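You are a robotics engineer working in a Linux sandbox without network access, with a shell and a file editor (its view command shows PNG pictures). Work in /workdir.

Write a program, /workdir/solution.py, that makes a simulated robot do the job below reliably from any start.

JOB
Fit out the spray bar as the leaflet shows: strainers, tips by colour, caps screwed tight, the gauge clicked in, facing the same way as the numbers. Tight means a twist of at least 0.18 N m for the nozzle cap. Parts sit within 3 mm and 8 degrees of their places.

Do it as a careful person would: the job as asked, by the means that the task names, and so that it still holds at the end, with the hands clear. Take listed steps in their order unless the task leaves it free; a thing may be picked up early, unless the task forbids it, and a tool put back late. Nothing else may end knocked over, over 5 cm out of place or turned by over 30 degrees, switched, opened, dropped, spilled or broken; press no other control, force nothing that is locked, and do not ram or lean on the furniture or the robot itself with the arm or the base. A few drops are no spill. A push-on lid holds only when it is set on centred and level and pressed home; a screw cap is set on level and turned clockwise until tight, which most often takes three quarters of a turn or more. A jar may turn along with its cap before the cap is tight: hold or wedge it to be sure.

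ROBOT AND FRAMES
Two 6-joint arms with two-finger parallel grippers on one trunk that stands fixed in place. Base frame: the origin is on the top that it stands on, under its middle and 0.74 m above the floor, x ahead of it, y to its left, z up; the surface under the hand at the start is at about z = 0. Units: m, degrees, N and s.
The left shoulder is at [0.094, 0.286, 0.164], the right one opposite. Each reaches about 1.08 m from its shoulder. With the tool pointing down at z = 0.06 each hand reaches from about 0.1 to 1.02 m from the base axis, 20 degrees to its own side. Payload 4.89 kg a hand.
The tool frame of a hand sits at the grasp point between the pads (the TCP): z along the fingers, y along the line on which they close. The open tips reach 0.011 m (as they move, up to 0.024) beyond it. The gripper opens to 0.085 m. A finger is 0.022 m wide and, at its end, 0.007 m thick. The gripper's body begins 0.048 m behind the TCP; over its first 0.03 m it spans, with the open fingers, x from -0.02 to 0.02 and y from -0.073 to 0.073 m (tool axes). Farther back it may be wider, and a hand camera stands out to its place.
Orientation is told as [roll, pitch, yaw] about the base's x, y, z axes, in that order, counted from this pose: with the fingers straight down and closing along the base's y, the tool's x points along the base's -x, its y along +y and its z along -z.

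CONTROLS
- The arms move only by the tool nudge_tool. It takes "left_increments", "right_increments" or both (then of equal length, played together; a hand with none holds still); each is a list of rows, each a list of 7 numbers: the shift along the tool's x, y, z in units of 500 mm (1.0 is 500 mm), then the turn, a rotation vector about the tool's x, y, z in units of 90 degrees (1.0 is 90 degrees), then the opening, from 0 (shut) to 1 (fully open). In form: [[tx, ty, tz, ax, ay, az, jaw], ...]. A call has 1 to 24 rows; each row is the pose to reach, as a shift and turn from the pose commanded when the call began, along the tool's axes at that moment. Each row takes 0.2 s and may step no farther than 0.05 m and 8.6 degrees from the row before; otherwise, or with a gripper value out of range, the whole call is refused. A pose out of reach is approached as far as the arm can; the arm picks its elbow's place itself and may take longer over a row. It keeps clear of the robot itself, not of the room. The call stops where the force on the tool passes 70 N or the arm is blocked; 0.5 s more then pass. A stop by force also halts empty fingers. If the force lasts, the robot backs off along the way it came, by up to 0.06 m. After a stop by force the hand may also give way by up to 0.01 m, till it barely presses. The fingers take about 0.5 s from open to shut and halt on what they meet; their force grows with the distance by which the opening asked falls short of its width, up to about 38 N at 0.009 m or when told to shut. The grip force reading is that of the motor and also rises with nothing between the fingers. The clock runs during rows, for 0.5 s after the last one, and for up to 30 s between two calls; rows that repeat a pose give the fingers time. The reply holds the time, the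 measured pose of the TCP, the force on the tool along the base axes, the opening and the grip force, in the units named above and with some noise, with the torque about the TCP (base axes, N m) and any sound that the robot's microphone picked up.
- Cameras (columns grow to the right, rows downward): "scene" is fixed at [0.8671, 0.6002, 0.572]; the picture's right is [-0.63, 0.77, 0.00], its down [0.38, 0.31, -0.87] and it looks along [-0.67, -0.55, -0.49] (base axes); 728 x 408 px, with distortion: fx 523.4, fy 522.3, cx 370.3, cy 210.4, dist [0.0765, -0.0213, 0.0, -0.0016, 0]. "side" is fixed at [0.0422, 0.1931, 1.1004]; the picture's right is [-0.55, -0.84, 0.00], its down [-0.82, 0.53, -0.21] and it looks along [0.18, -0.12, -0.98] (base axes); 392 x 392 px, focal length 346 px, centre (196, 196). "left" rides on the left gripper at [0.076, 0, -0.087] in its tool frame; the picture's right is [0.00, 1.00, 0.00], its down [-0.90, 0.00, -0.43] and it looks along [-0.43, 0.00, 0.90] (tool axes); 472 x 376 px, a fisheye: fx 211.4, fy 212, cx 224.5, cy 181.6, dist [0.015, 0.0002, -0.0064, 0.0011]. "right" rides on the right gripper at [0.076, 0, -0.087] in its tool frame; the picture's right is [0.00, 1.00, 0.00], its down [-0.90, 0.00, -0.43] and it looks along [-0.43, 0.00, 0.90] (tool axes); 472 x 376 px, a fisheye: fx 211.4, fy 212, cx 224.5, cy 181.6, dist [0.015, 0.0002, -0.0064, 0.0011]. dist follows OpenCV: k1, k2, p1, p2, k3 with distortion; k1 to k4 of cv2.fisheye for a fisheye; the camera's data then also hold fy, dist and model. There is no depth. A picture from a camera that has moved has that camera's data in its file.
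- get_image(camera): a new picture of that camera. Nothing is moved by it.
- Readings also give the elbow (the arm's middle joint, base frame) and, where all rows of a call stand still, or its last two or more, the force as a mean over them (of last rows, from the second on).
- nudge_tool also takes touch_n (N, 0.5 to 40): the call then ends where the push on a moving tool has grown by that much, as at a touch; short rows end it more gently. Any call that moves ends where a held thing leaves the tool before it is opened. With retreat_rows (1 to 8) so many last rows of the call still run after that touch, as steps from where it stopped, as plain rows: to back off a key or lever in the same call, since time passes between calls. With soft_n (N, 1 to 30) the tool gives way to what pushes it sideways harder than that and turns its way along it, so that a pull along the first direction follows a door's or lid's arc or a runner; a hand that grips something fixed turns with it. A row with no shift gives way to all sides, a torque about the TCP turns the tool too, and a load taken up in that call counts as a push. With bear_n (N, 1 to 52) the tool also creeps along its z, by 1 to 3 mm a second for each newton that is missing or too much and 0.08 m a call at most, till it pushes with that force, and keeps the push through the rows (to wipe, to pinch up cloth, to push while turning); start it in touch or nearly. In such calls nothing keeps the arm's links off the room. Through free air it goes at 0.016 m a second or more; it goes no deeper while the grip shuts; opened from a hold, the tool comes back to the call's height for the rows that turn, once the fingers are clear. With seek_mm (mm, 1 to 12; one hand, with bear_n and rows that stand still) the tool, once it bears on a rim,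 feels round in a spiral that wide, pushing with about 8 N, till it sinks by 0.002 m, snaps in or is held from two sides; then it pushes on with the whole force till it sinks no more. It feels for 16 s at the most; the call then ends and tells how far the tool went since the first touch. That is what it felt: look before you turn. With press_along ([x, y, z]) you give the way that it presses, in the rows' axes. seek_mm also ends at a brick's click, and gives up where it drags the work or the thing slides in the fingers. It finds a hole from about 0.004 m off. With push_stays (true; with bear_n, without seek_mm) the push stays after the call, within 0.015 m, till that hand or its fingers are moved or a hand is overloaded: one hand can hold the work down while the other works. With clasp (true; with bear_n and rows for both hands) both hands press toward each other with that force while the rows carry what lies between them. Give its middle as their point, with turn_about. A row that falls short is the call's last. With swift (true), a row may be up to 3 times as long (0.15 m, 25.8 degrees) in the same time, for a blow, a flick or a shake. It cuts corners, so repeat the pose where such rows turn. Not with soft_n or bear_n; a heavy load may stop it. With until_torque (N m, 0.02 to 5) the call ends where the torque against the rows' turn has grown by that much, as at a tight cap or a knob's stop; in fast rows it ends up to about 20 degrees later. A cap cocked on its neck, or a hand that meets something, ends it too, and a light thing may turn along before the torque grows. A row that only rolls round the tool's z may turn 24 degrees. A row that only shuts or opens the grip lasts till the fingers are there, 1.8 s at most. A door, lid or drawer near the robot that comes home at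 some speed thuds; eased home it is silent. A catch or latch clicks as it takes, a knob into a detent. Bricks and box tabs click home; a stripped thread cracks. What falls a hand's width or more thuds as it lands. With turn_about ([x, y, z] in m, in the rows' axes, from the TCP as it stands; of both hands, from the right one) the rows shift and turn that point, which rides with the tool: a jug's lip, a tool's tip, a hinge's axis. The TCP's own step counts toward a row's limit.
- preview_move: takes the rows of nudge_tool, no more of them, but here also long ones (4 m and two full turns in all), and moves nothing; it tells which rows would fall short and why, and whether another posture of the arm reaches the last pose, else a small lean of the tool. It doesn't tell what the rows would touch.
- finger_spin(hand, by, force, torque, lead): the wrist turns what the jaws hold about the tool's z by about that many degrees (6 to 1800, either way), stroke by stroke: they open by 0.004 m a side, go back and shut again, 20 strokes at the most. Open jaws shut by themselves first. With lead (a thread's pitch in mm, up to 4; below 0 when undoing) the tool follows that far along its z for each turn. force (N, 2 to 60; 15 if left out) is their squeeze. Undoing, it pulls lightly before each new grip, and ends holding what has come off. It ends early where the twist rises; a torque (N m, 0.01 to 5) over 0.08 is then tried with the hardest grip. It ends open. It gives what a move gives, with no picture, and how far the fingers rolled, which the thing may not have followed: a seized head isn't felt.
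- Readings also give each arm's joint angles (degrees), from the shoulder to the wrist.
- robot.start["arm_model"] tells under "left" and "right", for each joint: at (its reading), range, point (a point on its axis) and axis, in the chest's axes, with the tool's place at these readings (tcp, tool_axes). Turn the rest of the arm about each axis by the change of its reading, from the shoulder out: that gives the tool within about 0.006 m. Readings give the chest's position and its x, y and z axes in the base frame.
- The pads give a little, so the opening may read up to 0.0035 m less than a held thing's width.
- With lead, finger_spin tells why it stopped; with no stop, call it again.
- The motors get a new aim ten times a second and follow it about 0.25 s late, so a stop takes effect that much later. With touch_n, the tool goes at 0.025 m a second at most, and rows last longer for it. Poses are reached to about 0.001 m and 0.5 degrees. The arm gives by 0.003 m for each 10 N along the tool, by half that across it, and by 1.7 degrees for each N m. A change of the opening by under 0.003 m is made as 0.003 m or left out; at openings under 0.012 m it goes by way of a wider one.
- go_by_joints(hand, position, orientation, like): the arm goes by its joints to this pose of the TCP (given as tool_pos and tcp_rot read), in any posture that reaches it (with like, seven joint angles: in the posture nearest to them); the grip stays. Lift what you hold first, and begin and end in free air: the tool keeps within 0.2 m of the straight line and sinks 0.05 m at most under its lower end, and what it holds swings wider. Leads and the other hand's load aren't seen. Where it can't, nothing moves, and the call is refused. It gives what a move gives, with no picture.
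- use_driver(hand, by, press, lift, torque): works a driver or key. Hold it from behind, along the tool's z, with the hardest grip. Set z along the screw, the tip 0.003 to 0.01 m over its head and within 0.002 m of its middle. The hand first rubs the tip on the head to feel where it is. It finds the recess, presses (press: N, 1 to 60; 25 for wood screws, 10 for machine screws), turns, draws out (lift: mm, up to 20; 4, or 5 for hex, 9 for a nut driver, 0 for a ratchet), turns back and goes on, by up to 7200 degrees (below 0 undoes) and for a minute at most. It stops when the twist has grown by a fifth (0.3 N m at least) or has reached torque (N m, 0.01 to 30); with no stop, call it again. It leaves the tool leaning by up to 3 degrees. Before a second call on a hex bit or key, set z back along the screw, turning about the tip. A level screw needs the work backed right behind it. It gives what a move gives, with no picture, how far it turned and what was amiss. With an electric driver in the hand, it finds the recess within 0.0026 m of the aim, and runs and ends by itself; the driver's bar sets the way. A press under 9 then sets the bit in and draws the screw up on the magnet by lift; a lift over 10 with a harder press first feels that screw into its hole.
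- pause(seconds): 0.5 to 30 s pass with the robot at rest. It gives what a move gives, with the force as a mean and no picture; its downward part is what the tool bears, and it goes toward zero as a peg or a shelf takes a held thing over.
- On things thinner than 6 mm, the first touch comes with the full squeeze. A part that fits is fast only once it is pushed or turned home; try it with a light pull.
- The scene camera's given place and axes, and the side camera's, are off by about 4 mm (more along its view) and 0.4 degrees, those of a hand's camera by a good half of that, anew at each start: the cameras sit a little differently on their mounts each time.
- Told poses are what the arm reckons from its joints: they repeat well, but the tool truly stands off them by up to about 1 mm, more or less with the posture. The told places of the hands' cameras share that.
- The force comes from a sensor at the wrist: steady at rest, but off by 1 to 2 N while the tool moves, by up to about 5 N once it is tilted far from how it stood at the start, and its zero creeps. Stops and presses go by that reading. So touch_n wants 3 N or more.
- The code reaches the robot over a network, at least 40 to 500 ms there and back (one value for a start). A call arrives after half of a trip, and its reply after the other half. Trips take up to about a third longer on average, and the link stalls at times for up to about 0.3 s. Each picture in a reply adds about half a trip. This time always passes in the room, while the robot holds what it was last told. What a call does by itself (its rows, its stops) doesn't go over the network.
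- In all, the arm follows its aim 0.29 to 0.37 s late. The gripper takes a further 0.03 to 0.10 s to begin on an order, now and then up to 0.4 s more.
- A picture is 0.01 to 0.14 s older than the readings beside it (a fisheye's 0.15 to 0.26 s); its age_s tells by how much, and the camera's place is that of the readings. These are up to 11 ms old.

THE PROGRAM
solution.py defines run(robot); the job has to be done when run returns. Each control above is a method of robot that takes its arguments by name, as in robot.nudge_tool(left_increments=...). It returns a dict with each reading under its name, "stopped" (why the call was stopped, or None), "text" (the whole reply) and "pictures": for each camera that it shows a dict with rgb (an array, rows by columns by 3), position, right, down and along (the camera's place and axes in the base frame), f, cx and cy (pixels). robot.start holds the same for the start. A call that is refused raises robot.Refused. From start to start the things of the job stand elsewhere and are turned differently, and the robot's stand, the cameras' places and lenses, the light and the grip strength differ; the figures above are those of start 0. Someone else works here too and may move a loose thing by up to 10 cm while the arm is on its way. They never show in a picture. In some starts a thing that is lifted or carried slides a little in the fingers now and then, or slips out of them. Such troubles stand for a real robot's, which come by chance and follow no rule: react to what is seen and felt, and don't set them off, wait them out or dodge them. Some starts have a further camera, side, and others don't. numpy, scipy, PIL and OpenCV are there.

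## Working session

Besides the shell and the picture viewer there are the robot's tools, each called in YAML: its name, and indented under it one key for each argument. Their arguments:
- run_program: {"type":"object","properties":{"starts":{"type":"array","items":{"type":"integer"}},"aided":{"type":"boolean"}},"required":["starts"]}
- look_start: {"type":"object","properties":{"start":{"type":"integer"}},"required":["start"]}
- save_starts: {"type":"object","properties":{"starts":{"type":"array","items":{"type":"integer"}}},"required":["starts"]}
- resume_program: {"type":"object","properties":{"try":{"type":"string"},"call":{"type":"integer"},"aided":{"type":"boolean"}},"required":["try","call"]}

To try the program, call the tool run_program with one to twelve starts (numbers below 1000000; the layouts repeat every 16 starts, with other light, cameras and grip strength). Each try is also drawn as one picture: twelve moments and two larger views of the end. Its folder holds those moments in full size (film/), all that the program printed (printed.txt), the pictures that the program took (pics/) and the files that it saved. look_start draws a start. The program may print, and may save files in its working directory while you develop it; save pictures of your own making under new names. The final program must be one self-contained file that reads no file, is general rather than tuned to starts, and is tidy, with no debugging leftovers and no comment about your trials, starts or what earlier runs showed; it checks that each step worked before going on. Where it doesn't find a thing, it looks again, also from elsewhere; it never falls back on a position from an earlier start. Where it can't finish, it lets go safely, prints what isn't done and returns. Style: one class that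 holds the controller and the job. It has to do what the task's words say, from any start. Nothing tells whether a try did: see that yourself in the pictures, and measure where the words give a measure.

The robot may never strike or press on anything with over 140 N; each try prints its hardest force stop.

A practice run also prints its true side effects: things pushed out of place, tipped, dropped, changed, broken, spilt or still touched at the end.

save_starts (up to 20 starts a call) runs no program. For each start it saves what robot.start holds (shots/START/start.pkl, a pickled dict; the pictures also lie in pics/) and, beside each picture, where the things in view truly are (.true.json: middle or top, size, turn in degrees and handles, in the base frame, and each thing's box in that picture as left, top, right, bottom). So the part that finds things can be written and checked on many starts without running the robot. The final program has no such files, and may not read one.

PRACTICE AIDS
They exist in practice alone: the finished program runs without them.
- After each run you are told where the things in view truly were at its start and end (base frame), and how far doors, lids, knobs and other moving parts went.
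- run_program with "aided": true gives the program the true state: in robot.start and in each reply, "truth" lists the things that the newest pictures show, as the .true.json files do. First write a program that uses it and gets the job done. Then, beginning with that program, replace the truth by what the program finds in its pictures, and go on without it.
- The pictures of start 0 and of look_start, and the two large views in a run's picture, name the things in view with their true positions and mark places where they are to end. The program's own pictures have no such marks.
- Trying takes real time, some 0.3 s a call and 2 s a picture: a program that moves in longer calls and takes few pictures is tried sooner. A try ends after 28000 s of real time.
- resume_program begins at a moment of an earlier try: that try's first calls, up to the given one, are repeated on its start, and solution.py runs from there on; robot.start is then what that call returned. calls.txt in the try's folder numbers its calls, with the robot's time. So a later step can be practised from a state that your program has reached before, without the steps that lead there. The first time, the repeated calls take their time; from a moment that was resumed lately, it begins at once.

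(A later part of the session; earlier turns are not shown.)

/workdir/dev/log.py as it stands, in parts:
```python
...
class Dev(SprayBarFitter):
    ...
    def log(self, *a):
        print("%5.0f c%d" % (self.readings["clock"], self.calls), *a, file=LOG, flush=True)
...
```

```bash
cd /workdir && cat src/c_things.py; sed -n 1,44p src/a_head.py
```

```text
# ---------------------------------------------------------------- the things of the job

def lathe(*rings):
    """Corners of a convex turned shape, from its (radius, height) pairs in millimetres."""
    return np.vstack([CIRCLE * radius + UP * height for radius, height in rings]) * MM


def drum(radius, low, high):
    return lathe((radius, low), (radius, high))


def make_kind(name, paints, plain=(), rests=(0,), tray=0, round_part=True, **more):
    """A kind of part, about its middle, with z pointing up as it sits on the bar.

    paints: the convex pieces that show in each colour layer; plain: its other pieces;
    rests: the tilts at which it stays put; tray: height (mm) of what it may stand on in place of the table.
    """
    pieces = [(paint, piece) for paint, group in [*paints.items(), (None, plain)] for piece in group]
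    shapes = [piece for _, piece in pieces]
    points, painted = np.vstack(shapes), np.vstack(next(iter(paints.values()))[:2])
    spheres = np.array([(*piece.mean(0), norm(piece - piece.mean(0)).max()) for piece in shapes])
    return Record(name=name, paints=list(paints), pieces=pieces, points=points, spheres=spheres,
                  middle=painted.mean(0), radius=norm(painted[:, :2]).max(), reach=norm(points).max(),
                  solids=[solid(piece) for piece in shapes], rests=rests, tray=tray * MM, round=round_part, **more)


def make_tip(colour):
    nose, flange = lathe((6.5, -3), (6.1, 8), (4.2, 12)), drum(10.5, -6, -3)
    return make_kind(
        colour + " tip", {colour: [flange, nose, lathe((3.6, -12), (4.2, -11), (4.2, -6))]},
        rests=(0, 41, 108), stages={41: 0, 0: 0, 108: 5}, tray=6,
        grips=[(4, 13, (4, 2), 40), (-4.5, 21, (3,), -1)], seat=0.0093, entry=0.0153, home=0.0125,
        mounted=make_kind("mounted tip", {colour: [flange, nose]}))


# stages: the tilts at which it may be set down for a new grip, with their costs.
# grips: height and width (mm) of a place to hold it, depths (mm) of that place behind the fingertips,
#     and the most that the tool may then lean to the part as it is mounted.
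# seat: height of its middle over the neck when mounted; entry: the same where it first can touch;
#     home: the height from which it finds its way alone. mounted: what then shows of it.
STRAINER = make_kind(
    "strainer", {"blue": [drum(10.3, 8.8, 12), drum(6.7, 0.4, 9), drum(6.2, -12, -9.5)]}, [drum(6.7, -10.5, 0.4)],
    rests=(0, 80, 180), stages={0: 0, 80: 1.5}, tray=5,
    grips=[(10.4, 21, (5, 3.5), 50), (-5, 13.4, (4,), -1)], seat=-0.0087, entry=0.012, home=0.002,
    mounted=make_kind("mounted strainer", {"blue": [drum(10.5, 8.8, 12)]}))
TIPS = {colour: make_tip(colour) for colour in TIP_COLOURS}
NUT = lathe((16.4, -9.5), (16.4, 6), (15, 9.5))
CAP = make_kind(
    "cap", {"dark": [NUT]}, rests=(0, 90), stages={0: 0, 90: 12}, tray=8,
    grips=[(0, 33, (4, 1.5), 50)], seat=0.0045, entry=0.031, home=0.0085,
    mounted=make_kind("mounted cap", {"dark": [NUT]}, [drum(7, 9.5, 16)]))
CASE = drum(20, -11, 11)[:, [2, 0, 1]] + UP * 0.015
GAUGE = make_kind(
    "gauge", {"brass": [lathe((3, -35), (4, -33.5), (4, -21)), drum(7.3, -21, -3)], "steel": [CASE]},
    rests=(0, 90), stages={90: 0, -90: 0}, round_part=False,
    grips=[(15, 40, (7, 4), 70)], seat=0.0205, entry=0.035, home=0.0205)
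KINDS = STRAINER, *TIPS.values(), CAP, GAUGE
SOCKET = make_kind("socket", {"brass": [drum(10.5, -14, 0)]}, [drum(10.5, -34, -14)])  # with its mirror image in the bar

# In the bar's frame, whose y runs from the socket to the inlet and whose x points away from the numbers.
BAR_BODY = box((-17.5, -21, 0), (17.5, 302, 55)) * MM
BAR_FEET = [box((-wide, middle - 12, 0), (wide, middle + 12, high)) * MM
            for middle in (32, 224) for wide, high in ((43, 13), (25, 35))]
BAR_INLET = [piece[::2, [0, 2, 1]] + UP * 0.0345 for piece in (drum(13, 302, 331), drum(21.5, 331, 337))]
# In the leaflet's frame, whose x points from its lower edge to its back.
LEAFLET = np.array([(x, y, z) for y in (-214, 214) for x, z in ((-4, 0), (141, 265), (155, 265), (190, 0))]) * MM
# The robot's own camera post.
POST = np.vstack([[(-0.06, 0, 0.03, 0.05)], beads((-0.04, 0, 0.11), (-0.15, 0, 0.11), 4, 0.04),
                  beads((-0.045, 0, 0.15), (-0.19, 0, 0.8), 24, 0.022)])


def placed(points, thing):
    return thing.place + points @ thing.axes.T


def stand_height(kind, axes):
    """Height of a part's middle over the surface that it rests on."""
    return -(kind.points @ axes[2]).min()


def rest_axes(kind, tilt, heading):
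    """Axes of a part at rest; a lying gauge has its dial, which is its x, down."""
    return turn(UP, heading) @ turn(Y, tilt)


def list_holds(kind):
    """The ways to hold a part: its poses in the tool frame, each with a cost."""
    holds = []
    twists = [(0, 0)] if kind.round else list(product(range(-45, 46, 15), (0, 180)))
    for height, width, depths, steepest in kind.grips:
        tip = fingertip(width * MM)
        pad = np.array(list(product(range(-12, 13, 2), [width / 2 + 0.5], tip / MM + np.arange(1, -30, -2)))) * MM
        pads = np.vstack([pad, pad * [1, -1, 1]])
        for (twist, flip), lean, depth, aside in product(twists, range(-170, 181, 10), depths, (0, -4, 4, -7, 7)):
            axes = (turn(X, twist) @ turn(Y, lean) @ DOWN @ turn(UP, flip)).T
            place = np.array([aside * MM, 0, tip - depth * MM]) - axes[:, 2] * height * MM
            if min(depth_outside(piece, (pads - place) @ axes).min() for piece in kind.solids) > 0.0003:
                cost = (aside / 7) ** 2 + 0.8 * depths.index(depth) + 0.5 * (twist / 45) ** 2
                cost += kind is GAUGE and axes[0, 2] > 0.1  # the case would hide the stem from the camera
                holds.append(Record(kind=kind, place=place, axes=axes, width=width * MM, height=height * MM, cost=cost,
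                                    mounts=abs(lean) <= steepest, lean=lean))
    length = np.ptp(kind.points[:, 2])
    for twist, depth in product((90, -90), (5, 3.5)) if kind.round else ():  # by its ends, to get it off a wall
        holds.append(Record(kind=kind, place=UP * (fingertip(length) - depth * MM), axes=turn(X, twist), width=length,
                            height=0.0, cost=10 - depth, mounts=False, lean=90))
    return holds
"""Fit out the spray bar: strainers, tips by colour, caps screwed tight, then the gauge.

Everything is found with the two hand cameras. Lengths are in metres unless they are scaled by MM,
and angles are in degrees. A pose is a place and a matrix whose columns are the axes.
"""
from contextlib import suppress
from functools import cache, partial
from itertools import product
from types import SimpleNamespace as Record

import cv2
import numpy as np
from scipy.ndimage import binary_opening, distance_transform_edt, map_coordinates, maximum_filter
from scipy.optimize import least_squares, minimize
from scipy.sparse.csgraph import dijkstra
from scipy.spatial import ConvexHull
from scipy.spatial.transform import Rotation

MM = 0.001
X, Y, UP = np.eye(3)
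DOWN = np.diag([-1.0, 1.0, -1.0])
CIRCLE = np.array([[np.cos(a), np.sin(a), 0.0] for a in np.radians(np.arange(0, 360, 15))])

HANDS = ("left", "right")
OTHER = {"left": "right", "right": "left"}
FULL_OPENING = 0.085
STILL = np.zeros((2, 3))  # shifts or turns of rows that don't move
CAMERA_EYE = np.array([0.076, 0.0, -0.088])  # in the tool frame, before calibration
CAMERA_AXES = np.array([[0, 1, 0], [-0.9022, 0, -0.4313], [-0.4313, 0, 0.9022]]).T

TABLE_LOW, TABLE_HIGH = np.array([-0.07, -0.62]), np.array([0.74, 0.59])
TIP_COLOURS = ("red", "yellow", "green", "red")  # as the leaflet gives them for necks 1 to 4
NECK_PLACES = (0.257, 0.192, 0.127, 0.062)       # along the bar, from the gauge's socket
NECK_TOP = 0.0745
CAP_TORQUE = 0.3                                 # N m
THREAD_PITCH = 1.5                               # mm
SURE = 0.7                                       # the match from which a part counts as seen

PLAY = 0.005        # between each pad and a part, as the fingers come and go
APPROACH = 0.045    # length of the straight way to and from a part
# From where the table is surveyed: x, y on the hand's own side, and the tool's pitch.
VIEWPOINTS = ((0.46, 0.38, 20), (0.42, 0.13, 20)), ((0.55, 0.42, 0), (0.52, 0.06, 0), (0.36, 0.2, 25))
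JOINT_WEIGHTS = (1, 1, 1, 0.5, 0.5, 0.2)  # of each joint's turn in the length of a way
STEEPEST = 62       # the most that the tool leans from the vertical
```

```bash
cd /workdir && cat > dev/show.sh <<'E'
#!/bin/bash
grep -v "head pan, tilt: [^|]* F" runs/$1/log.txt | awk -v a=$2 -v b=$3 '$1>=a && $1<=b' | cut -c1-${4:-210}; echo
E
chmod +x dev/show.sh; echo 76; dev/show.sh 020_start76 505 640 330; echo 78; dev/show.sh 020_start78 205 345 330
```

```text
76
  523 c223   inspect p63-64 [[-12, 79, -60], [-13, -100, -60]] base 53
  523 c223   locate yellow tip (179.6 87.4 9.1) t108 h-99 m0.96 TRUE-est (0.4 -0.4 -0.1) t109 y82
  523 c223   plan left c22.6(2.0 3.0 0.3) lean-90 w21 tilt 18>49 STAGE (405.0 -60.0 11.4) t41
  531 c227   inspect p65-66 [[-12, -100, -60], [-12, 60, -59]] base 48
  531 c227   locate yellow tip (179.7 87.9 9.1) t108 h-99 m0.97 TRUE-est (0.3 -0.9 -0.1) t109 y82
  531 c227   plan left c21.2(0.6 3.0 0.3) lean-90 w21 tilt 18>49 STAGE (405.0 -60.0 11.4) t41
  540 c230   closed op 20.4 off (-0.2 -0.3 0.2)
  551 c234   lowered short -0.3 F [-2.4, 2.0, 4.9]
  554 c236 == yellow tip 2 try 5 real 974
  554 c236   plan right c0.9(0.8 0.1 0.0) lean-10 w13 tilt 31>10 
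  568 c240 !! SETBACK the right hand fell short of its aim.
  568 c240 == yellow tip 2 try 6 real 988
  568 c240   plan right c2.6(2.6 0.1 0.0) lean10 w13 tilt 31>10 
  568 c241     > stopped in row 6 (right hand): the force on the tool passed its limit at 74 N (the readings are from after the stop);  stops so far: 1, the hardest at 74 N F [-3.4, 3.8, 2.0] op 0.0231
  570 c241 !! SETBACK stopped in row 6 (right hand): the force on the tool passed its limit at 74 N (the readings are from after the stop); the commanded pose is now the measured one.
  570 c241 == yellow tip 2 try 7 real 991
  570 c241   plan right c2.8(1.8 0.3 0.8) lean20 w13 tilt 35>20 
  570 c242     >  stops so far: 1, the hardest at 74 N F [-2.5, -3.5, -0.2] op 0.0231
  575 c244     >  stops so far: 1, the hardest at 74 N F [-2.5, -2.9, -0.1] op 0.0231
  578 c245   inspect p68-69 [[-15, 126, -57], [-15, -55, -88]] base 49
  578 c245   locate yellow tip (406.1 -61.6 11.5) t41 h-84 m0.91 TRUE-est (-0.1 1.6 -0.5) t41 y-100
  578 c245   plan right c3.2(2.2 0.3 0.8) lean20 w13 tilt 35>20 
  578 c246     >  stops so far: 1, the hardest at 74 N F [-2.1, -3.3, -0.2] op 0.0231
  582 c247     >  stops so far: 1, the hardest at 74 N F [-2.7, -3.4, -0.2] op 0.0231
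  585 c248     >  stops so far: 1, the hardest at 74 N F [-2.3, -3.3, 0.2] op 0.0132
  587 c248   closed op 13.2 off (0.7 0.2 0.1)
  587 c249     >  stops so far: 1, the hardest at 74 N F [-2.3, -3.1, -0.5] op 0.0132
  588 c250     >  stops so far: 1, the hardest at 74 N F [0.3, -1.0, 0.1] op 0.0132
  591 c252     >  stops so far: 1, the hardest at 74 N F [0.5, -1.3, 0.2] op 0.0132
  594 c253   inspect p70-71 [[-12, -40, -60], [-12, 40, -59]] base 24
  594 c253   held d (0.0 0.0 0.0) turn [0. 0. 0.] m0.99 tilt 0.3 TRUE-old(tool) (0.0 0.8 0.3) t1 y-102
  594 c253   upright mounted strainer (299.6 18.5 65.8) m0.94 d (-1.4 -2.5 0.0) TRUE-est (0.4 1.5 0.2) t0 y131
  594 c254     >  stops so far: 1, the hardest at 74 N F [0.1, -0.7, 0.3] op 0.0132
  596 c255     >  stops so far: 1, the hardest at 74 N F [0.2, -1.1, 0.2] op 0.0132
  597 c256     > stopped in row 15 (right hand): TOUCH on stops so far: 1, the hardest at 74 N F [0.3, -0.6, 1.2] op 0.0132
  601 c256   lowered short 1.0 F [0.3, -0.6, 1.2]
  601 c257     >  stops so far: 1, the hardest at 74 N F [0.1, -1.1, 0.7] op 0.0237
  602 c258     >  stops so far: 1, the hardest at 74 N F [0.2, -1.0, 0.1] op 0.0237
  604 c259     >  stops so far: 1, the hardest at 74 N F [0.3, -1.1, -0.1] op 0.0237
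  606 c261     >  stops so far: 1, the hardest at 74 N F [0.3, -0.4, 0.4] op 0.0237
  609 c262   inspect p72-73 [[-13, 80, -60], [-13, -100, -61]] base 52
  609 c262   upright mounted tip (299.9 18.1 85.2) m0.92 d (0.4 -0.4 1.4) TRUE-est (0.1 0.9 -1.2) t0 y-101
  609 c262 == green tip 3 try 0 real 1043
  609 c262   plan left c0.5(0.4 0.1 0.0) lean-10 w13 tilt 10>10 
  609 c263     >  stops so far: 1, the hardest at 74 N F [0.0, 0.1, -0.1] op 0.0237
  614 c264     >  stops so far: 1, the hardest at 74 N F [0.9, 0.2, -1.3] op 0.0231
  618 c266     >  stops so far: 1, the hardest at 74 N F [0.9, 0.1, -1.1] op 0.0231
  621 c267   inspect p74-75 [[-17, -99, -61], [-16, 80, -60]] base 53
  621 c267   locate green tip (333.8 210.0 12.1) t0 h0 m0.96 TRUE-est (-0.8 -0.0 -0.1) t0 y-76
  621 c267   plan left c0.5(0.4 0.1 0.0) lean-10 w13 tilt 10>10 
  621 c268     >  stops so far: 1, the hardest at 74 N F [0.5, 0.5, -0.8] op 0.0231
  626 c269     >  stops so far: 1, the hardest at 74 N F [0.9, 0.1, -0.9] op 0.0231
  629 c270     >  stops so far: 1, the hardest at 74 N F [1.0, 0.0, -0.8] op 0.0132
  631 c270   closed op 13.2 off (-0.3 0.1 0.4)
  631 c271     >  stops so far: 1, the hardest at 74 N F [0.9, 0.0, -1.6] op 0.0132
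  633 c272     >  stops so far: 1, the hardest at 74 N F [0.6, 0.0, -1.6] op 0.0132
  637 c273     >  stops so far: 1, the hardest at 74 N F [0.9, 0.7, -0.4] op 0.0132

78
  210 c99   inspect p27-28 [[-14, 60, -60], [-14, -120, -59]] base 53
  210 c99   upright mounted strainer (299.1 -110.2 66.4) m0.96 d (-0.6 -0.3 0.6) TRUE-est (0.9 0.2 -0.4) t0 y-150
  210 c99 == red tip 1 try 0 real 484
  210 c99   plan left c0.8(0.4 0.1 0.3) lean10 w13 tilt 10>10 
  220 c104   inspect p29-30 [[-14, -100, -60], [-14, 80, -60]] base 54
  220 c104   locate red tip (379.7 281.9 18.2) t0 h0 m0.98 TRUE-est (0.3 0.1 -0.2) t0 y-84
  220 c104   plan left c0.8(0.5 0.1 0.3) lean10 w13 tilt 10>10 
  230 c107   closed op 13.2 off (0.1 0.3 0.7)
  236 c112   inspect p31-32 [[-13, 40, -59], [-14, -40, -60]] base 25
  236 c112   held d (-0.0 -0.0 -0.0) turn [0. 0. 0.] m0.99 tilt 0.3 TRUE-old(tool) (-1.0 0.1 0.5) t0 y-84
  236 c112   upright mounted strainer (299.2 84.8 65.5) m0.97 d (-0.1 0.4 -0.3) TRUE-est (0.8 0.2 0.5) t0 y105
  240 c115     > stopped in row 14 (left hand): TOUCH on   F [0.5, -0.9, 0.5] op 0.0127
  244 c115   lowered short 4.0 F [0.5, -0.9, 0.5]
  244 c116     > stopped in row 2 (left hand): it sank and bears again, or is held from two sides;  the left tool went since the first touch: [-0.0005, -0.0018, -0.0003] F [0.4, 0.0, 0.6] op 0.0127
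  252 c116   felt went (-0.4 -1.5 -0.5)
  252 c116 !! SETBACK the red tip doesn't go in.
  267 c121     > stopped in row 7 (left hand): TOUCH on t  F [0.5, -0.3, 0.4] op 0.0127
  269 c121   lowered short 4.4 F [0.5, -0.3, 0.4]
  272 c123 == red tip 1 try 1 real 587
  277 c127   inspect p33-34 [[-15, 79, -60], [-15, -99, -59]] base 54
  277 c127   upright mounted tip (290.0 83.9 70.8) m0.00 d (-9.3 -0.7 -13.0) TRUE-est (-71.0 -16.9 -58.8) t0 y-40
  282 c131   inspect p35-36 [[-15, -101, -61], [-14, 80, -60]] base 53
  282 c131   upright mounted strainer (299.4 84.9 66.3) m0.98 d (0.2 0.3 0.5) TRUE-est (0.6 0.1 -0.3) t0 y106
  282 c131   plan right c0.3(0.3 0.1 0.0) lean10 w13 tilt 10>10 
  290 c134     > stopped in row 16 (right hand): the force on the tool passed its limit at 70 N (the readings are from after the stop);  stops so far: 1, the hardest at 70 N F [0.2, -0.5, 1.1] op 0.0228
  294 c134 !! SETBACK stopped in row 16 (right hand): the force on the tool passed its limit at 70 N (the readings are from after the stop); the commanded pose is now the measured one.
  294 c134 == red tip 1 try 2 real 614
  294 c135     >  stops so far: 1, the hardest at 70 N F [0.3, -1.2, 0.8] op 0.0228
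  298 c136     >  stops so far: 1, the hardest at 70 N F [-0.4, -0.6, 0.3] op 0.0228
  300 c138     >  stops so far: 1, the hardest at 70 N F [-0.1, -0.9, 0.6] op 0.0228
  303 c139   inspect p37-38 [[-15, 79, -60], [-16, -100, -60]] base 52
  303 c139   upright mounted tip (290.7 82.2 71.1) m0.00 d (-8.5 -2.4 -12.7) TRUE-est (-71.7 -15.2 -59.1) t0 y-40
  303 c140     >  stops so far: 1, the hardest at 70 N F [0.1, -0.8, 0.5] op 0.0307
  305 c142     >  stops so far: 1, the hardest at 70 N F [0.1, -0.5, 0.3] op 0.0307
  307 c143   inspect p39-40 [[-15, -100, -60], [-15, 79, -60]] base 51
  307 c143   upright mounted strainer (299.5 85.2 66.4) m0.98 d (0.3 0.6 0.6) TRUE-est (0.5 -0.2 -0.4) t0 y106
  307 c143   plan right c0.3(0.3 0.1 0.0) lean-10 w13 tilt 10>10 
  307 c144     >  stops so far: 1, the hardest at 70 N F [0.4, -0.8, 0.6] op 0.0228
  313 c145     >  stops so far: 1, the hardest at 70 N F [0.1, -0.6, 0.9] op 0.0228
  317 c146     >  stops so far: 1, the hardest at 70 N F [0.3, -1.0, 0.5] op 0.0228
  319 c148     >  stops so far: 1, the hardest at 70 N F [0.5, -0.9, 0.9] op 0.0228
  322 c149   inspect p41-42 [[-16, 60, -60], [-17, -120, -59]] base 52
  322 c149   locate red tip (179.9 -91.0 12.2) t0 h0 m0.97 TRUE-est (0.1 0.0 -0.2) t0 y94
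  322 c149   plan right c0.3(0.3 0.1 0.0) lean-10 w13 tilt 10>10 
  322 c150     >  stops so far: 1, the hardest at 70 N F [-0.3, -1.1, 0.7] op 0.0228
  326 c151     >  stops so far: 1, the hardest at 70 N F [0.1, -0.6, 0.9] op 0.0228
  330 c152     >  stops so far: 1, the hardest at 70 N F [0.3, -1.3, 1.1] op 0.0132
  331 c152   closed op 13.2 off (0.1 -0.4 -0.2)
  331 c153     >  stops so far: 1, the hardest at 70 N F [0.2, -0.8, 0.7] op 0.0132
  333 c154     >  stops so far: 1, the hardest at 70 N F [-0.4, -0.7, 0.5] op 0.0132
  338 c155     >  stops so far: 1, the hardest at 70 N F [-0.1, -0.7, -0.1] op 0.0132
  342 c156     >  stops so far: 1, the hardest at 70 N F [-0.3, -0.3, -0.4] op 0.0132
  343 c158     >  stops so far: 1, the hardest at 70 N F [-0.8, -1.0, -0.3] op 0.0132
  345 c159   inspect p43-44 [[-16, 41, -60], [-17, -40, -59]] base 24
  345 c159   held d (-0.0 -0.0 -0.0) turn [0. 0. 0.] m0.99 tilt 0.1 TRUE-old(tool) (0.2 0.5 -0.0) t0 y-25
  345 c159   upright mounted strainer (299.7 84.9 65.8) m0.99 d (0.4 0.3 0.0) TRUE-est (0.3 0.1 0.2) t0 y106
  345 c160     >  stops so far: 1, the hardest at 70 N F [0.0, -0.2, 0.1] op 0.0132
```

```bash
cd /workdir && echo 68; dev/show.sh 020_start68 395 645; echo 69; dev/show.sh 020_start69 1020 1145;  echo 74; dev/show.sh 020_start74 965 1170
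```

```text
68
  396 c161   inspect p47-48 [[-15, -40, -59], [-15, 40, -60]] base 24
  396 c161   held d (-0.0 -0.0 -0.0) turn [0. 0. 0.] m0.99 tilt 0.2 TRUE-old(tool) (-0.4 -0.1 -0.4) t0 y-82
  396 c161   upright mounted strainer (300.5 84.9 65.2) m0.96 d (0.5 0.1 -0.6) TRUE-est (-0.5 0.1 0.8) t0 y-19
  404 c164   lowered short -0.7 F [0.0, -0.1, 2.5]
  412 c170   inspect p49-50 [[-15, 79, -60], [-15, -100, -60]] base 52
  412 c170   upright mounted tip (300.1 84.6 83.3) m0.98 d (-0.4 -0.3 -0.5) TRUE-est (-0.1 0.4 0.7) t0 y-82
  412 c170 == yellow tip 2 try 0 real 797
  412 c170   plan left c1.9(0.9 0.3 0.8) lean20 w13 tilt 20>20 
  419 c174   inspect p51-52 [[-10, -100, -59], [-12, 80, -60]] base 51
  419 c174   locate yellow tip (322.9 437.3 9.1) t108 h93 m0.90 TRUE-est (1.1 -1.3 2.9) t0 y93
  419 c174   plan left c10.7(4.5 0.6 0.3) lean-50 w21 tilt 58>9 STAGE (180.0 -5.0 11.4) t41
  429 c178   inspect p53-54 [[14, -100, -69], [16, 100, -69]] base 53
  429 c178   locate yellow tip (323.3 435.8 11.9) t0 h0 m0.96 TRUE-est (0.7 0.2 0.1) t0 y93
  429 c178   plan left c3.4(2.3 0.3 0.8) lean20 w13 tilt 20>20 
  438 c182   inspect p55-56 [[-12, 80, -59], [-12, -101, -59]] base 52
  438 c182   locate yellow tip (323.1 437.1 9.1) t108 h95 m0.90 TRUE-est (0.9 -1.1 2.9) t0 y93
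  438 c182   plan left c10.8(4.6 0.6 0.3) lean-50 w21 tilt 58>9 STAGE (180.0 -5.0 11.4) t41
  447 c186   inspect p57-58 [[14, -100, -69], [15, 100, -68]] base 53
  447 c186   locate yellow tip (323.6 435.8 11.9) t0 h0 m0.96 TRUE-est (0.4 0.2 0.1) t0 y93
  447 c186   plan left c3.4(2.3 0.3 0.8) lean20 w13 tilt 20>20 
  447 c186 !! SETBACK the yellow tip isn't seen clearly.
  447 c186 == yellow tip 2 try 1 real 854
  447 c186   plan left c1.9(0.8 0.3 0.8) lean20 w13 tilt 20>20 
  457 c190   inspect p59-60 [[-11, 80, -59], [-12, -100, -61]] base 51
  457 c190   locate yellow tip (322.9 437.2 9.1) t108 h97 m0.90 TRUE-est (1.1 -1.2 2.9) t0 y93
  457 c190   plan left c12.9(6.7 0.6 0.3) lean-50 w21 tilt 58>9 STAGE (180.0 -5.0 11.4) t41
  467 c194   inspect p61-62 [[13, -100, -68], [15, 100, -68]] base 53
  467 c194   locate yellow tip (323.4 435.8 12.0) t0 h0 m0.96 TRUE-est (0.6 0.2 0.0) t0 y93
  467 c194   plan left c3.4(2.3 0.3 0.8) lean20 w13 tilt 20>20 
  476 c198   inspect p63-64 [[-12, 80, -59], [-11, -100, -60]] base 51
  476 c198   locate yellow tip (323.0 437.4 9.1) t108 h87 m0.89 TRUE-est (1.0 -1.4 2.9) t0 y93
  476 c198   plan left c12.4(6.1 0.6 0.3) lean-50 w21 tilt 58>9 STAGE (180.0 -5.0 11.4) t41
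  485 c202   inspect p65-66 [[14, -100, -68], [16, 99, -68]] base 53
  485 c202   locate yellow tip (323.3 435.7 12.0) t0 h0 m0.96 TRUE-est (0.7 0.3 0.0) t0 y93
  485 c202   plan left c3.4(2.3 0.3 0.8) lean20 w13 tilt 20>20 
  485 c202 !! SETBACK the yellow tip isn't seen clearly.
  485 c202 == yellow tip 2 try 2 real 907
  485 c202   plan left c1.9(0.8 0.3 0.8) lean20 w13 tilt 20>20 
  494 c206   inspect p67-68 [[-11, 80, -59], [-11, -99, -59]] base 51
  494 c206   locate yellow tip (323.0 437.3 9.1) t108 h96 m0.90 TRUE-est (1.0 -1.3 2.9) t0 y93
  494 c206   plan left c13.1(5.3 2.5 0.3) lean90 w21 tilt 18>49 STAGE (185.0 140.0 11.4) t41
  504 c210   inspect p69-70 [[-18, 120, -59], [13, -60, -61]] base 51
  504 c210   locate yellow tip (323.5 436.6 11.9) t0 h0 m0.95 TRUE-est (0.5 -0.6 0.1) t0 y93
  504 c210   plan left c3.3(3.2 0.1 0.0) lean-10 w13 tilt 10>10 
  515 c213   closed op 13.2 off (0.4 -0.1 -0.3)
  525 c219   inspect p71-72 [[-17, 40, -59], [-16, -40, -59]] base 24
  525 c219   held d (0.0 0.0 -0.0) turn [0. 0. 0.] m0.99 tilt 0.3 TRUE-old(tool) (-0.9 -0.2 -0.7) t1 y-133
  525 c219   upright mounted strainer (300.2 20.2 65.2) m0.98 d (-0.5 -0.5 -0.6) TRUE-est (-0.2 -0.2 0.8) t0 y158
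  533 c222   lowered short -0.5 F [0.0, 0.2, 4.8]
  542 c228   inspect p73-74 [[-16, 80, -60], [-17, -100, -60]] base 52
  542 c228   upright mounted tip (300.8 20.0 83.7) m0.93 d (0.5 -0.2 -0.1) TRUE-est (0.2 0.0 0.3) t0 y-133
  542 c228 == green tip 3 try 0 real 985
  542 c228   plan left c0.0(0.0 0.0 0.0) lean0 w13 tilt 0>0 
  550 c232   inspect p75-76 [[-15, -100, -115], [-15, 100, -61]] base 51
  550 c232   locate green tip (386.2 76.0 12.0) t0 h0 m0.95 TRUE-est (-0.2 -0.0 0.0) t0 y179
  550 c232   plan left c0.0(0.0 0.0 0.0) lean0 w13 tilt 0>0 
  560 c235   closed op 13.2 off (0.4 -0.1 -0.0)
  568 c240   inspect p77-78 [[-16, 39, -61], [-15, -40, -60]] base 23
  568 c240   held d (0.0 -0.0 0.0) turn [0. 0. 0.] m0.99 tilt 0.4 TRUE-old(tool) (0.6 -0.3 0.1) t0 y-91
  568 c240   upright mounted strainer (300.2 -45.1 65.4) m0.96 d (0.5 -0.1 -0.4) TRUE-est (-0.2 0.1 0.6) t0 y-101
  572 c243     > stopped in row 16 (left hand): TOUCH on   F [0.3, -0.3, 0.7] op 0.0132
  577 c243   lowered short 0.0 F [0.3, -0.3, 0.7]
  585 c249   inspect p79-80 [[-16, 80, -60], [-14, -100, -60]] base 52
  585 c249   upright mounted tip (299.5 -45.2 84.2) m0.94 d (-0.8 -0.1 0.4) TRUE-est (0.5 0.2 -0.2) t0 y-91
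  585 c249 == red tip 4 try 0 real 1047
  585 c249   plan left c1.2(0.8 0.1 0.3) lean-10 w13 tilt 10>10 
  597 c254   inspect p81-82 [[-17, 60, -59], [-17, -120, -60]] base 51
  597 c254   locate red tip (337.5 107.0 9.1) t108 h-87 m0.97 TRUE-est (-0.5 0.0 -0.1) t109 y7
  597 c254 !! SETBACK no grip reaches the red tip.
  597 c254 == red tip 4 try 1 real 1064
  597 c254   plan left c9.0(1.9 1.8 0.3) lean80 w21 tilt 41>39 STAGE (185.0 140.0 11.4) t41
  614 c260   inspect p83-84 [[-20, -55, -58], [-20, 125, -57]] base 43
  614 c260   locate red tip (336.8 107.0 9.1) t108 h-88 m0.96 TRUE-est (0.2 -0.0 -0.1) t109 y7
  614 c260 !! SETBACK no grip reaches the red tip.
  614 c260 == red tip 4 try 2 real 1085
  614 c260   plan left c9.6(2.9 1.0 0.0) lean-60 w21 tilt 56>19 STAGE (405.0 -65.0 11.4) t41
  628 c265   inspect p85-86 [[-9, -125, -56], [-8, 35, -56]] base 35
  628 c265   locate red tip (336.6 107.7 9.2) t108 h-87 m0.95 TRUE-est (0.4 -0.7 -0.2) t109 y7
  628 c265 !! SETBACK no grip reaches the red tip.
  628 c265 == red tip 4 try 3 real 1104
  628 c265   plan left c11.0(4.6 1.0 0.0) lean60 w21 tilt 56>19 STAGE (180.0 -5.0 11.4) t41
  641 c270   inspect p87-88 [[-38, -63, -69], [-22, 124, -56]] base 47
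  641 c270   locate red tip (336.4 106.9 9.1) t108 h-85 m0.96 TRUE-est (0.6 0.1 -0.1) t109 y7
  641 c270 !! SETBACK no grip reaches the red tip.
  641 c270 == red tip 4 try 4 real 1124

69
 1043 c301   spun 720 (361.0, True) (299.1 -109.9 92.7)
 1045 c302 == gauge 5 try 0 real 1638
 1045 c302   plan right c4.9(1.7 2.0 1.2) lean-40 w40 tilt 50>48 
 1054 c306   inspect p77-78 [[-7, 21, -57], [-7, -119, -56]] base 41
 1054 c306   locate gauge (557.2 -336.2 11.0) t90 h34 m0.98 TRUE-est (-0.2 0.2 0.0) t90 y125
 1054 c306   dial [ 0.  0. -1.] True
 1054 c306   plan right c4.8(1.7 2.0 1.2) lean-40 w40 tilt 50>48 
 1066 c309   closed op 40.1 off (-0.5 0.2 -0.5)
 1066 c310     > stopped in row 6 (right hand): the held thing left the tool;   F [-0.2, 1.3, -0.2] op 0.0289
 1068 c310 !! SETBACK the gauge slipped out of the fingers.
 1068 c310 == gauge 5 try 1 real 1667
 1084 c319 stock p82 eyes ['(-0.7 -1.2 -0.7)', '(-1.9 2.2 2.4)'] socket (298.1 -174.5 74.5) gau[565, -318]0.96
 1084 c319   plan right c6.4(4.2 1.1 1.1) lean-30 w40 tilt 60>33 
 1101 c324   inspect p83-84 [[23, -122, -54], [-6, 20, -85]] base 39
 1101 c324   locate gauge (567.0 -318.5 11.0) t90 h16 m0.98 TRUE-est (-0.0 0.5 0.0) t90 y107
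 1101 c324   dial [ 0.  0. -1.] True
 1101 c324   plan right c6.3(4.2 1.1 1.1) lean-30 w40 tilt 60>33 
 1113 c327   closed op 38.8 off (0.5 0.5 0.2)
 1126 c333   inspect p85-86 [[-20, 43, -59], [-20, -37, -59]] base 24
 1126 c333   held d (0.1 -0.1 0.1) turn [ 0.1  0.1 -0.1] m0.94 tilt 0.4 TRUE-old(tool) (0.1 -0.0 0.8) t1 y-90
 1126 c333   upright socket (301.2 -170.8 74.1) m0.97 d (3.0 3.7 -0.4) 
 1131 c336     > stopped in row 12 (right hand): TOUCH on  F [-0.9, -0.9, 0.2] op 0.0388
 1134 c336   lowered short 13.6 F [-0.9, -0.9, 0.2]
 1134 c337     >  heard: snap F [-3.1, 0.2, 26.4] op 0.0384
 1137 c337   felt went (1.2 0.2 -13.4)
 1137 c337   fast True (0.7 -0.5 0.2)
 1142 c339 !! SETBACK the right hand fell short of its aim.
 1142 c339 == gauge 5 try 2 real 1763

74
  974 c301   spun 720 (318.0, True) (300.4 -109.9 96.7)
  976 c302 == gauge 5 try 0 real 1535
  976 c302   plan right c4.4(1.6 1.7 1.1) lean-40 w40 tilt 50>42 
  983 c306   inspect p77-78 [[-7, -120, -56], [-7, 60, -57]] base 51
  983 c306   locate gauge (406.2 -193.1 10.9) t90 h-48 m0.98 TRUE-est (-0.2 0.1 0.1) t90 y42
  983 c306   dial [ 0. -0. -1.] True
  983 c306   plan right c4.5(1.7 1.7 1.1) lean-40 w40 tilt 50>42 
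  995 c309   closed op 38.7 off (0.1 -0.2 -0.1)
 1008 c315   inspect p79-80 [[-22, -17, -57], [-36, 69, -75]] base 24
 1008 c315   held d (0.1 -0.1 0.1) turn [ 0.1  0.1 -0.1] m0.95 tilt 0.1 TRUE-old(tool) (0.6 0.1 0.7) t1 y-91
 1008 c315   upright socket (301.5 -170.8 74.4) m0.97 d (2.9 3.1 -0.1) 
 1013 c318     > stopped in row 11 (right hand): TOUCH on  F [0.6, 0.0, 0.2] op 0.0387
 1016 c318   lowered short 14.3 F [0.6, 0.0, 0.2]
 1019 c319   felt went (1.3 0.2 -0.9)
 1022 c320   felt went (1.4 -1.2 -8.4)
 1022 c320   fast False (3.1 -0.8 5.0)
 1022 c320 !! SETBACK the gauge doesn't go in.
 1028 c321 !! SETBACK the right hand fell short of its aim.
 1041 c326     > stopped in row 10 (right hand): TOUCH on  F [1.9, 0.0, 0.1] op 0.0385
 1044 c326   lowered short 0.7 F [1.9, 0.0, 0.1]
 1047 c328 == gauge 5 try 2 real 1634
 1047 c328   plan right c4.7(1.9 1.6 1.3) lean-50 w40 tilt 40>50 
 1058 c333   inspect p81-82 [[-21, 80, -57], [-60, -100, -103]] base 50
 1058 c333   locate gauge (411.7 -59.8 10.8) t90 h90 m0.96 TRUE-est (1.3 -1.2 0.2) t90 y180
 1058 c333   dial [ 0.  0. -1.] True
 1058 c333   plan right c4.8(1.9 1.6 1.3) lean-50 w40 tilt 40>50 
 1070 c336   closed op 40.0 off (0.2 0.2 0.3)
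 1080 c341   inspect p83-84 [[-7, 60, -56], [-8, -60, -56]] base 33
 1080 c341   held d (0.0 0.0 0.0) turn [0. 0. 0.] m0.00 tilt 0.4 TRUE-old(tool) (-1.6 1.4 2.1) t6 y-90
 1080 c341   upright socket (299.1 -172.5 74.4) m0.96 d (-2.4 -1.7 -0.1) 
 1085 c344     > stopped in row 9 (right hand): TOUCH on   F [0.2, 1.0, 1.2] op 0.0396
 1087 c344   lowered short 16.5 F [0.2, 1.0, 1.2]
 1091 c345   felt went (2.9 -6.5 -5.8)
 1094 c346   felt went (4.1 -6.4 -14.2)
 1097 c347 !! SETBACK the right hand fell short of its aim.
 1110 c352     > stopped in row 10 (right hand): TOUCH on  F [1.9, 0.4, -0.2] op 0.0387
 1114 c352   lowered short 0.3 F [1.9, 0.4, -0.2]
 1117 c354 == gauge 5 try 3 real 1728
 1117 c354   plan right c6.7(1.9 3.6 1.3) lean-50 w40 tilt 40>50 
 1123 c358   inspect p85-86 [[-22, 79, -57], [-60, -100, -103]] base 50
 1123 c358   locate gauge (413.9 -54.4 10.8) t90 h109 m0.97 TRUE-est (1.1 -1.6 0.2) t90 y-160
 1123 c358   dial [-0.  0. -1.] True
 1123 c358   plan right c7.0(1.9 3.7 1.4) lean-50 w40 tilt 40>52 
 1135 c361   closed op 38.5 off (0.0 0.1 0.2)
 1144 c366   inspect p87-88 [[-8, 57, -56], [-8, -43, -56]] base 28
 1144 c366   held d (0.0 0.0 0.0) turn [0. 0. 0.] m0.00 tilt 0.2 TRUE-old(tool) (-1.7 -0.0 1.8) t0 y-90
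 1144 c366   upright socket (299.6 -172.4 74.3) m0.96 d (0.5 0.1 -0.2) 
 1148 c369     > stopped in row 11 (right hand): TOUCH on  F [1.4, 1.2, -0.1] op 0.0385
 1151 c369   lowered short 14.5 F [1.4, 1.2, -0.1]
 1151 c370     >  heard: snap F [0.5, 2.7, 28.5] op 0.0385
 1154 c370   felt went (1.0 0.5 -12.9)
 1154 c370   fast True (1.5 1.0 1.6)
 1162 c373 END real 1788 left 0
```

```bash
cd /workdir && ls runs/020_start76 | grep -v "^p[0-9]"; grep -n -E "^ *(23[5-9]|24[0-2])\b" runs/020_start76/calls.txt | cut -c1-400; echo; grep -n -E "^ *(13[0-5])\b" runs/020_start78/calls.txt | cut -c1-400; echo;  grep -n -E "^ *(34[2-7])\b" runs/020_start64/calls.txt | cut -c1-400; cat dev/rep.py; cat src/b_geom.py
```

```text
calls.txt
film
film.png
log.txt
pics
printed.txt
solution.py
235:235 552.4 s nudge_tool
236:236 554.4 s nudge_tool
237:237 559.7 s nudge_tool
238:238 564.1 s nudge_tool
239:239 564.3 s get_image
240:240 568.2 s nudge_tool
241:241 570.4 s nudge_tool
242:242 574.9 s nudge_tool

130:130 281.9 s nudge_tool
131:131 281.9 s get_image
132:132 286.9 s nudge_tool
133:133 289.9 s nudge_tool
134:134 293.6 s nudge_tool
135:135 298.1 s nudge_tool

342:342 1203.0 s nudge_tool
343:343 1207.0 s nudge_tool
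344:344 1210.5 s nudge_tool
345:345 1212.7 s nudge_tool
346:346 1214.9 s nudge_tool
347:347 1219.4 s nudge_tool
exec(open('/workdir/dev/offl.py').read())
import re
KN={k.name:k for k in KINDS}
_J=SprayBarFitter.__new__(SprayBarFitter); _lens={}
def shot(run,n,hold='same'):
    d=pickle.load(open(f'/workdir/runs/{run}/p{n:03d}.pk','rb')); rgb=cv2.imdecode(d['rgb'],1)
    f,c,b=d['lens']; key=(run,d['side'])
    if key not in _lens: _lens[key]=make_lens(dict(rgb=rgb,f=f[0],fy=f[1],cx=c[0],cy=c[1],dist=b[:-1][::-1]))
    _J.lenses={d['side']:_lens[key]}; _J.eyes={d['side']:d['eye']}; _J.fixtures=d['fixtures']; _J.seats=[Record(place=p,spheres=s) for p,s in d['seats']]
    h=d['hold'] and Record(**{**d['hold'],'kind':KN[d['hold']['kind']]})
    s=_J.develop(Record(side=d['side'],rgb=rgb,tool=d['tool'],opening=d['opening'],body=d['body'],hold=h)); s.truth=d['truth']; s.seats=_J.seats
    return s
def truth_of(s,kind,place):
    T=[t for t in s.truth if t['name'] in ("nozzle strainer","spray tip","nozzle cap","pressure gauge") and t['name'][-3:]==kind.name[-3:]]
    return min(T,key=lambda t:norm(np.array(t['centre'])-place),default=None)
def inhand(s):
    return Record(kind=s.hold.kind,place=placed(s.hold.place,s.tool),axes=s.tool.axes@s.hold.axes)
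def events(run,word):
    L=open(f'/workdir/runs/{run}/log.txt').read().split('\n'); out=[]; n=None
    for l in L:
        m=re.search(r'inspect p(\d+)-',l)
        if m: n=int(m[1])
        if word in l: out.append((n,l))
    return out


# ---------------------------------------------------------------- geometry

def unit(v):
    v = np.asarray(v, float)
    return v / (np.linalg.norm(v, axis=-1, keepdims=True) + 1e-12)


def norm(v):
    return np.linalg.norm(v, axis=-1)


def turn(axis, degrees):
    """Rotation matrices about an axis."""
    return turn_by(np.multiply.outer(degrees, unit(axis)))


def turn_by(vector):
    """Rotation matrices for rotation vectors."""
    return Rotation.from_rotvec(vector, degrees=True).as_matrix()


def rotation_vector(matrix):
    return Rotation.from_matrix(matrix).as_rotvec(degrees=True)


def angle(a, b):
    return np.degrees(np.arccos(np.clip((unit(a) * unit(b)).sum(-1), -1, 1)))


def direction(tilt, heading):
    """Unit vector that leans from the vertical by tilt, toward heading."""
    t, h = np.radians(tilt), np.radians(heading)
    return np.array([np.sin(t) * np.cos(h), np.sin(t) * np.sin(h), np.cos(t)])


def frame(z, y=None):
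    """Right-handed axes (as columns) with this z, and y as near as possible to the given one."""
    z = unit(z)
    if y is None:
        y = Y if abs(z[1]) < 0.9 else X
    x = unit(np.cross(y, z))
    return np.array([x, np.cross(z, x), z]).T


def swing(a, b):
    """The least rotation that takes direction a to direction b."""
    axis = np.cross(a, b)
    return turn(axis if norm(axis) > 1e-9 else frame(a)[:, 0], angle(a, b))


def box(low, high):
    return np.array(list(product(*zip(low, high))), float)


def beads(a, b, count, radius):
    """Spheres (x, y, z, r) in a row from a to b; a and b may be arrays of points."""
    a, b = np.asarray(a, float)[..., None, :], np.asarray(b, float)[..., None, :]
    centres = a + (b - a) * np.linspace(0, 1, count)[:, None]
    return np.concatenate([centres, np.full(centres.shape[:-1] + (1,), radius)], -1)


def gaps(spheres, others):
    """Distance from each of spheres (..., n, 4) to the nearest of others (..., m, 4)."""
    a, b = spheres[..., :3], others[..., :3]
    squares = (a * a).sum(-1)[..., None] + (b * b).sum(-1)[..., None, :] - 2 * a @ np.swapaxes(b, -1, -2)
    return (np.sqrt(np.maximum(squares, 0)) - others[..., None, :, 3]).min(-1) - spheres[..., 3]


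def carried(spheres, places, axes):
    """Spheres (..., n, 4) given in frames that have these places (..., 3) and axes (..., 3, 3)."""
    centres = places[..., None, :] + spheres[..., :3] @ np.swapaxes(axes, -1, -2)
    return np.concatenate([centres, np.broadcast_to(spheres[..., 3:], centres.shape[:-1] + (1,))], -1)


def solid(corners, margin=0.0):
    """The bounding planes (normal, offset) of the convex body with these corners, grown by a margin."""
    return np.unique(ConvexHull(corners).equations.round(6), axis=0) - [0, 0, 0, margin]


def depth_outside(planes, points):
    return (points @ planes[:, :3].T + planes[:, 3]).max(-1)


# ---------------------------------------------------------------- arm and gripper

def read_arm(model, chest):
    """Link lengths of a six-joint arm whose second, third and fourth axes are parallel."""
    point, axis = np.array(model["point"]) + chest, np.array(model["axis"])
    side = np.sign(axis[0, 2])
    across = axis[1] * side
    wrist = point[5] + axis[5] * ((point[6] - point[5]) @ axis[5])
    limits = np.array(model["range"])[[0, 1, 3, 4, 5, 6]] + [4, -4]
    limits[2] = 20, 157   # elbow: neither stretched nor folded up
    limits[4] = 20, 160   # wrist: clear of its singular postures
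    return Record(base=point[0], side=side, limits=limits,
                  shoulder=(point[1] - point[0]) @ across, offset=(wrist - point[0]) @ across,
                  upper=norm(np.cross(point[3] - point[1], across)),
                  fore=norm(np.cross(point[4] - point[3], across)),
                  link=norm(wrist - point[5]), tool=norm(model["tcp"] + chest - wrist))


def inverse(arm, places, axes):
    """Joint angles (n, 6) for tool poses; NaN where out of reach."""
    mirror = np.array([1, arm.side, 1])
    axes = np.reshape(axes, (-1, 3, 3))
    x, z = axes[..., 0] * mirror, axes[..., 2] * mirror
    wrist = (np.reshape(places, (-1, 3)) - arm.base) * mirror - arm.tool * z
    with np.errstate(invalid="ignore", divide="ignore"):
        q1 = np.arctan2(wrist[:, 1], wrist[:, 0]) - np.arcsin(arm.offset / norm(wrist[:, :2]))
        ahead = np.stack([np.cos(q1), np.sin(q1), 0 * q1], 1)
        across = np.cross(UP, ahead)
        link = unit(np.cross(z, across))
        hub = wrist - arm.link * link
        out, high = (hub * ahead).sum(1), hub[:, 2]
        q3 = np.arccos((out ** 2 + high ** 2 - arm.upper ** 2 - arm.fore ** 2) / (2 * arm.upper * arm.fore))
        q2 = np.arctan2(out, high) - np.arctan2(arm.fore * np.sin(q3), arm.upper + arm.fore * np.cos(q3))
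        q4 = q2 + q3 + np.arctan2(link[:, 2], (link * ahead).sum(1))
        q5 = np.arccos((z * across).sum(1))
        q6 = np.arctan2(-(x * np.cross(z, link)).sum(1), -(x * link).sum(1))
    return np.degrees(np.stack([q1, q2, q3, q4, q5, q6], 1))


def joint_room(arm, joints):
    """Degrees to the nearest limit of any joint; negative past it and out of reach."""
    return np.nan_to_num(np.minimum(joints - arm.limits[:, 0], arm.limits[:, 1] - joints).min(-1), nan=-180)


def forward(arm, joints):
    """Tool places, tool axes and the corners of the arm's skeleton for joint angles (n, 6)."""
    q1, q2, q3, q4, q5, q6 = np.radians(joints).T[..., None]
    mirror = np.array([1, arm.side, 1])
    ahead = np.concatenate([np.cos(q1), np.sin(q1), 0 * q1], 1)
    across = np.cross(UP, ahead)
    elbow = arm.upper * (ahead * np.sin(q2) + UP * np.cos(q2))
    hub = elbow + arm.fore * (ahead * np.sin(q2 + q3) + UP * np.cos(q2 + q3))
    link = ahead * np.cos(q2 + q3 - q4) - UP * np.sin(q2 + q3 - q4)
    z = across * np.cos(q5) + np.cross(across, link) * np.sin(q5)
    x = -link * np.cos(q6) - np.cross(z, link) * np.sin(q6)
    bend = hub + arm.offset * across
    wrist = bend + arm.link * link
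    corners = [0 * hub, arm.shoulder * across, elbow + arm.shoulder * across, elbow, hub, bend, wrist]
    skeleton = np.stack(corners, 1) * mirror + arm.base
    x, z = x * mirror, z * mirror
    return skeleton[:, -1] + arm.tool * z, np.stack([x, np.cross(z, x), z], -1), skeleton


def fingertip(opening):
    """How far the fingertips reach beyond the TCP: they swing forward as they close."""
    return np.sqrt(0.0572 ** 2 - (opening / 2 - 0.005) ** 2) - 0.0331


def gripper_pieces(opening):
    """Corners of convex shapes that hide what the gripper hides, in the tool frame."""
    tip, half = fingertip(opening), opening / 2
    pad = box((-0.0115, half - 0.0003, tip - 0.04), (0.0115, half + 0.008, tip))
    back = np.vstack([box((-0.012, half + 0.004, tip - 0.007), (0.012, half + 0.011, tip - 0.006)),
                      box((-0.014, half + 0.004, tip - 0.04), (0.014, half + 0.026, tip - 0.035))])
    links = np.vstack([box((-0.015, half - 0.002, tip - 0.045), (0.015, half + 0.04, tip - 0.04)),
                       box((-0.022, 0.004, -0.07), (0.022, 0.08, -0.05))])
    body = box((-0.023, -0.1, -0.14), (0.023, 0.1, -0.046))
    return [body] + [piece * [1, side, 1] for piece in (pad, back, links) for side in (1, -1)]


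def hand_spheres(opening):
    """Spheres that cover the gripper, its camera and the wrist, in the tool frame; fingers first."""
    tip, half = fingertip(opening) / MM, opening / 2 / MM
    finger = [(x, half + 3.5, tip - 2.7, 3.5) for x in (-8.3, 0, 8.3)]
    finger += [(x, half + 7, tip - back, 7) for x in (-4.5, 4.5) for back in (11, 22)]
    finger += [(0, half + 7, tip - 33, 11), (0, half + 13, tip - 48, 16),
               (0, 37 + 0.55 * half, tip - 74, 19), (0, 56, tip - 102, 20)]
    body = [(0, 0, -72, 26), (81, 0, -103, 27), (-43, 0, -98, 23), (-43, 0, -125, 23)]
    body += [(0, 0, -back, 41) for back in (100, 130, 165, 200, 250)]
    return np.array(finger + [(x, -y, z, r) for x, y, z, r in finger] + body) * MM


def arm_spheres(arm, joints, shape):
    """Spheres of (hand and wrist, forearm and the motors' ends, column and upper arm); shape is the hand's."""
    places, axes, skeleton = forward(arm, joints)
    base, shoulder, upper, elbow, hub, bend, wrist = np.swapaxes(skeleton, 0, 1)
    motors = [beads(a + 0.03 * unit(a - b), a, 1, 0.05) for a, b in ((hub, bend), (bend, wrist), (wrist, places))]
    groups = ([carried(shape, places, axes), beads(hub, bend, 4, 0.042), beads(bend, wrist, 3, 0.042)],
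              [beads(elbow, hub, 10, 0.04), beads(upper, elbow, 4, 0.058), *motors],
              [beads(base - 0.15 * UP, base - 0.13 * UP, 2, 0.073), beads(base - 0.1 * UP, base + 0.02 * UP, 5, 0.06),
               beads(base, shoulder * 1.2 - base * 0.2, 6, 0.06), beads(shoulder, upper, 12, 0.05)])
    return [np.concatenate(group, 1) for group in groups]


def pace(arm, corners):
    """Postures along straight lines in joint space, one row of a move apart, resting at each corner."""
    path = []
    for a, b in zip(corners, corners[1:]):
        shares = np.linspace(0, 1, 40)
        places, axes, _ = forward(arm, a + np.outer(shares, b - a))
        turns = norm(rotation_vector(np.swapaxes(axes[:-1], 1, 2) @ axes[1:]))
        rows = np.cumsum([0, *np.maximum(norm(np.diff(places, axis=0)) / 0.038, turns / 7)])
        if rows[-1] > 0:
            path.extend(a + np.outer(np.interp(np.linspace(0, rows[-1], int(rows[-1]) + 2), rows, shares), b - a))
    return np.array(path or corners)


@cache
def working_shape(width):
    """The hand's spheres as it comes over a part of this width, and those of its fingertips once they hold it."""
    return np.vstack([hand_spheres(width + 2 * PLAY), hand_spheres(width)[[0, 2, 11, 13]]])
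```

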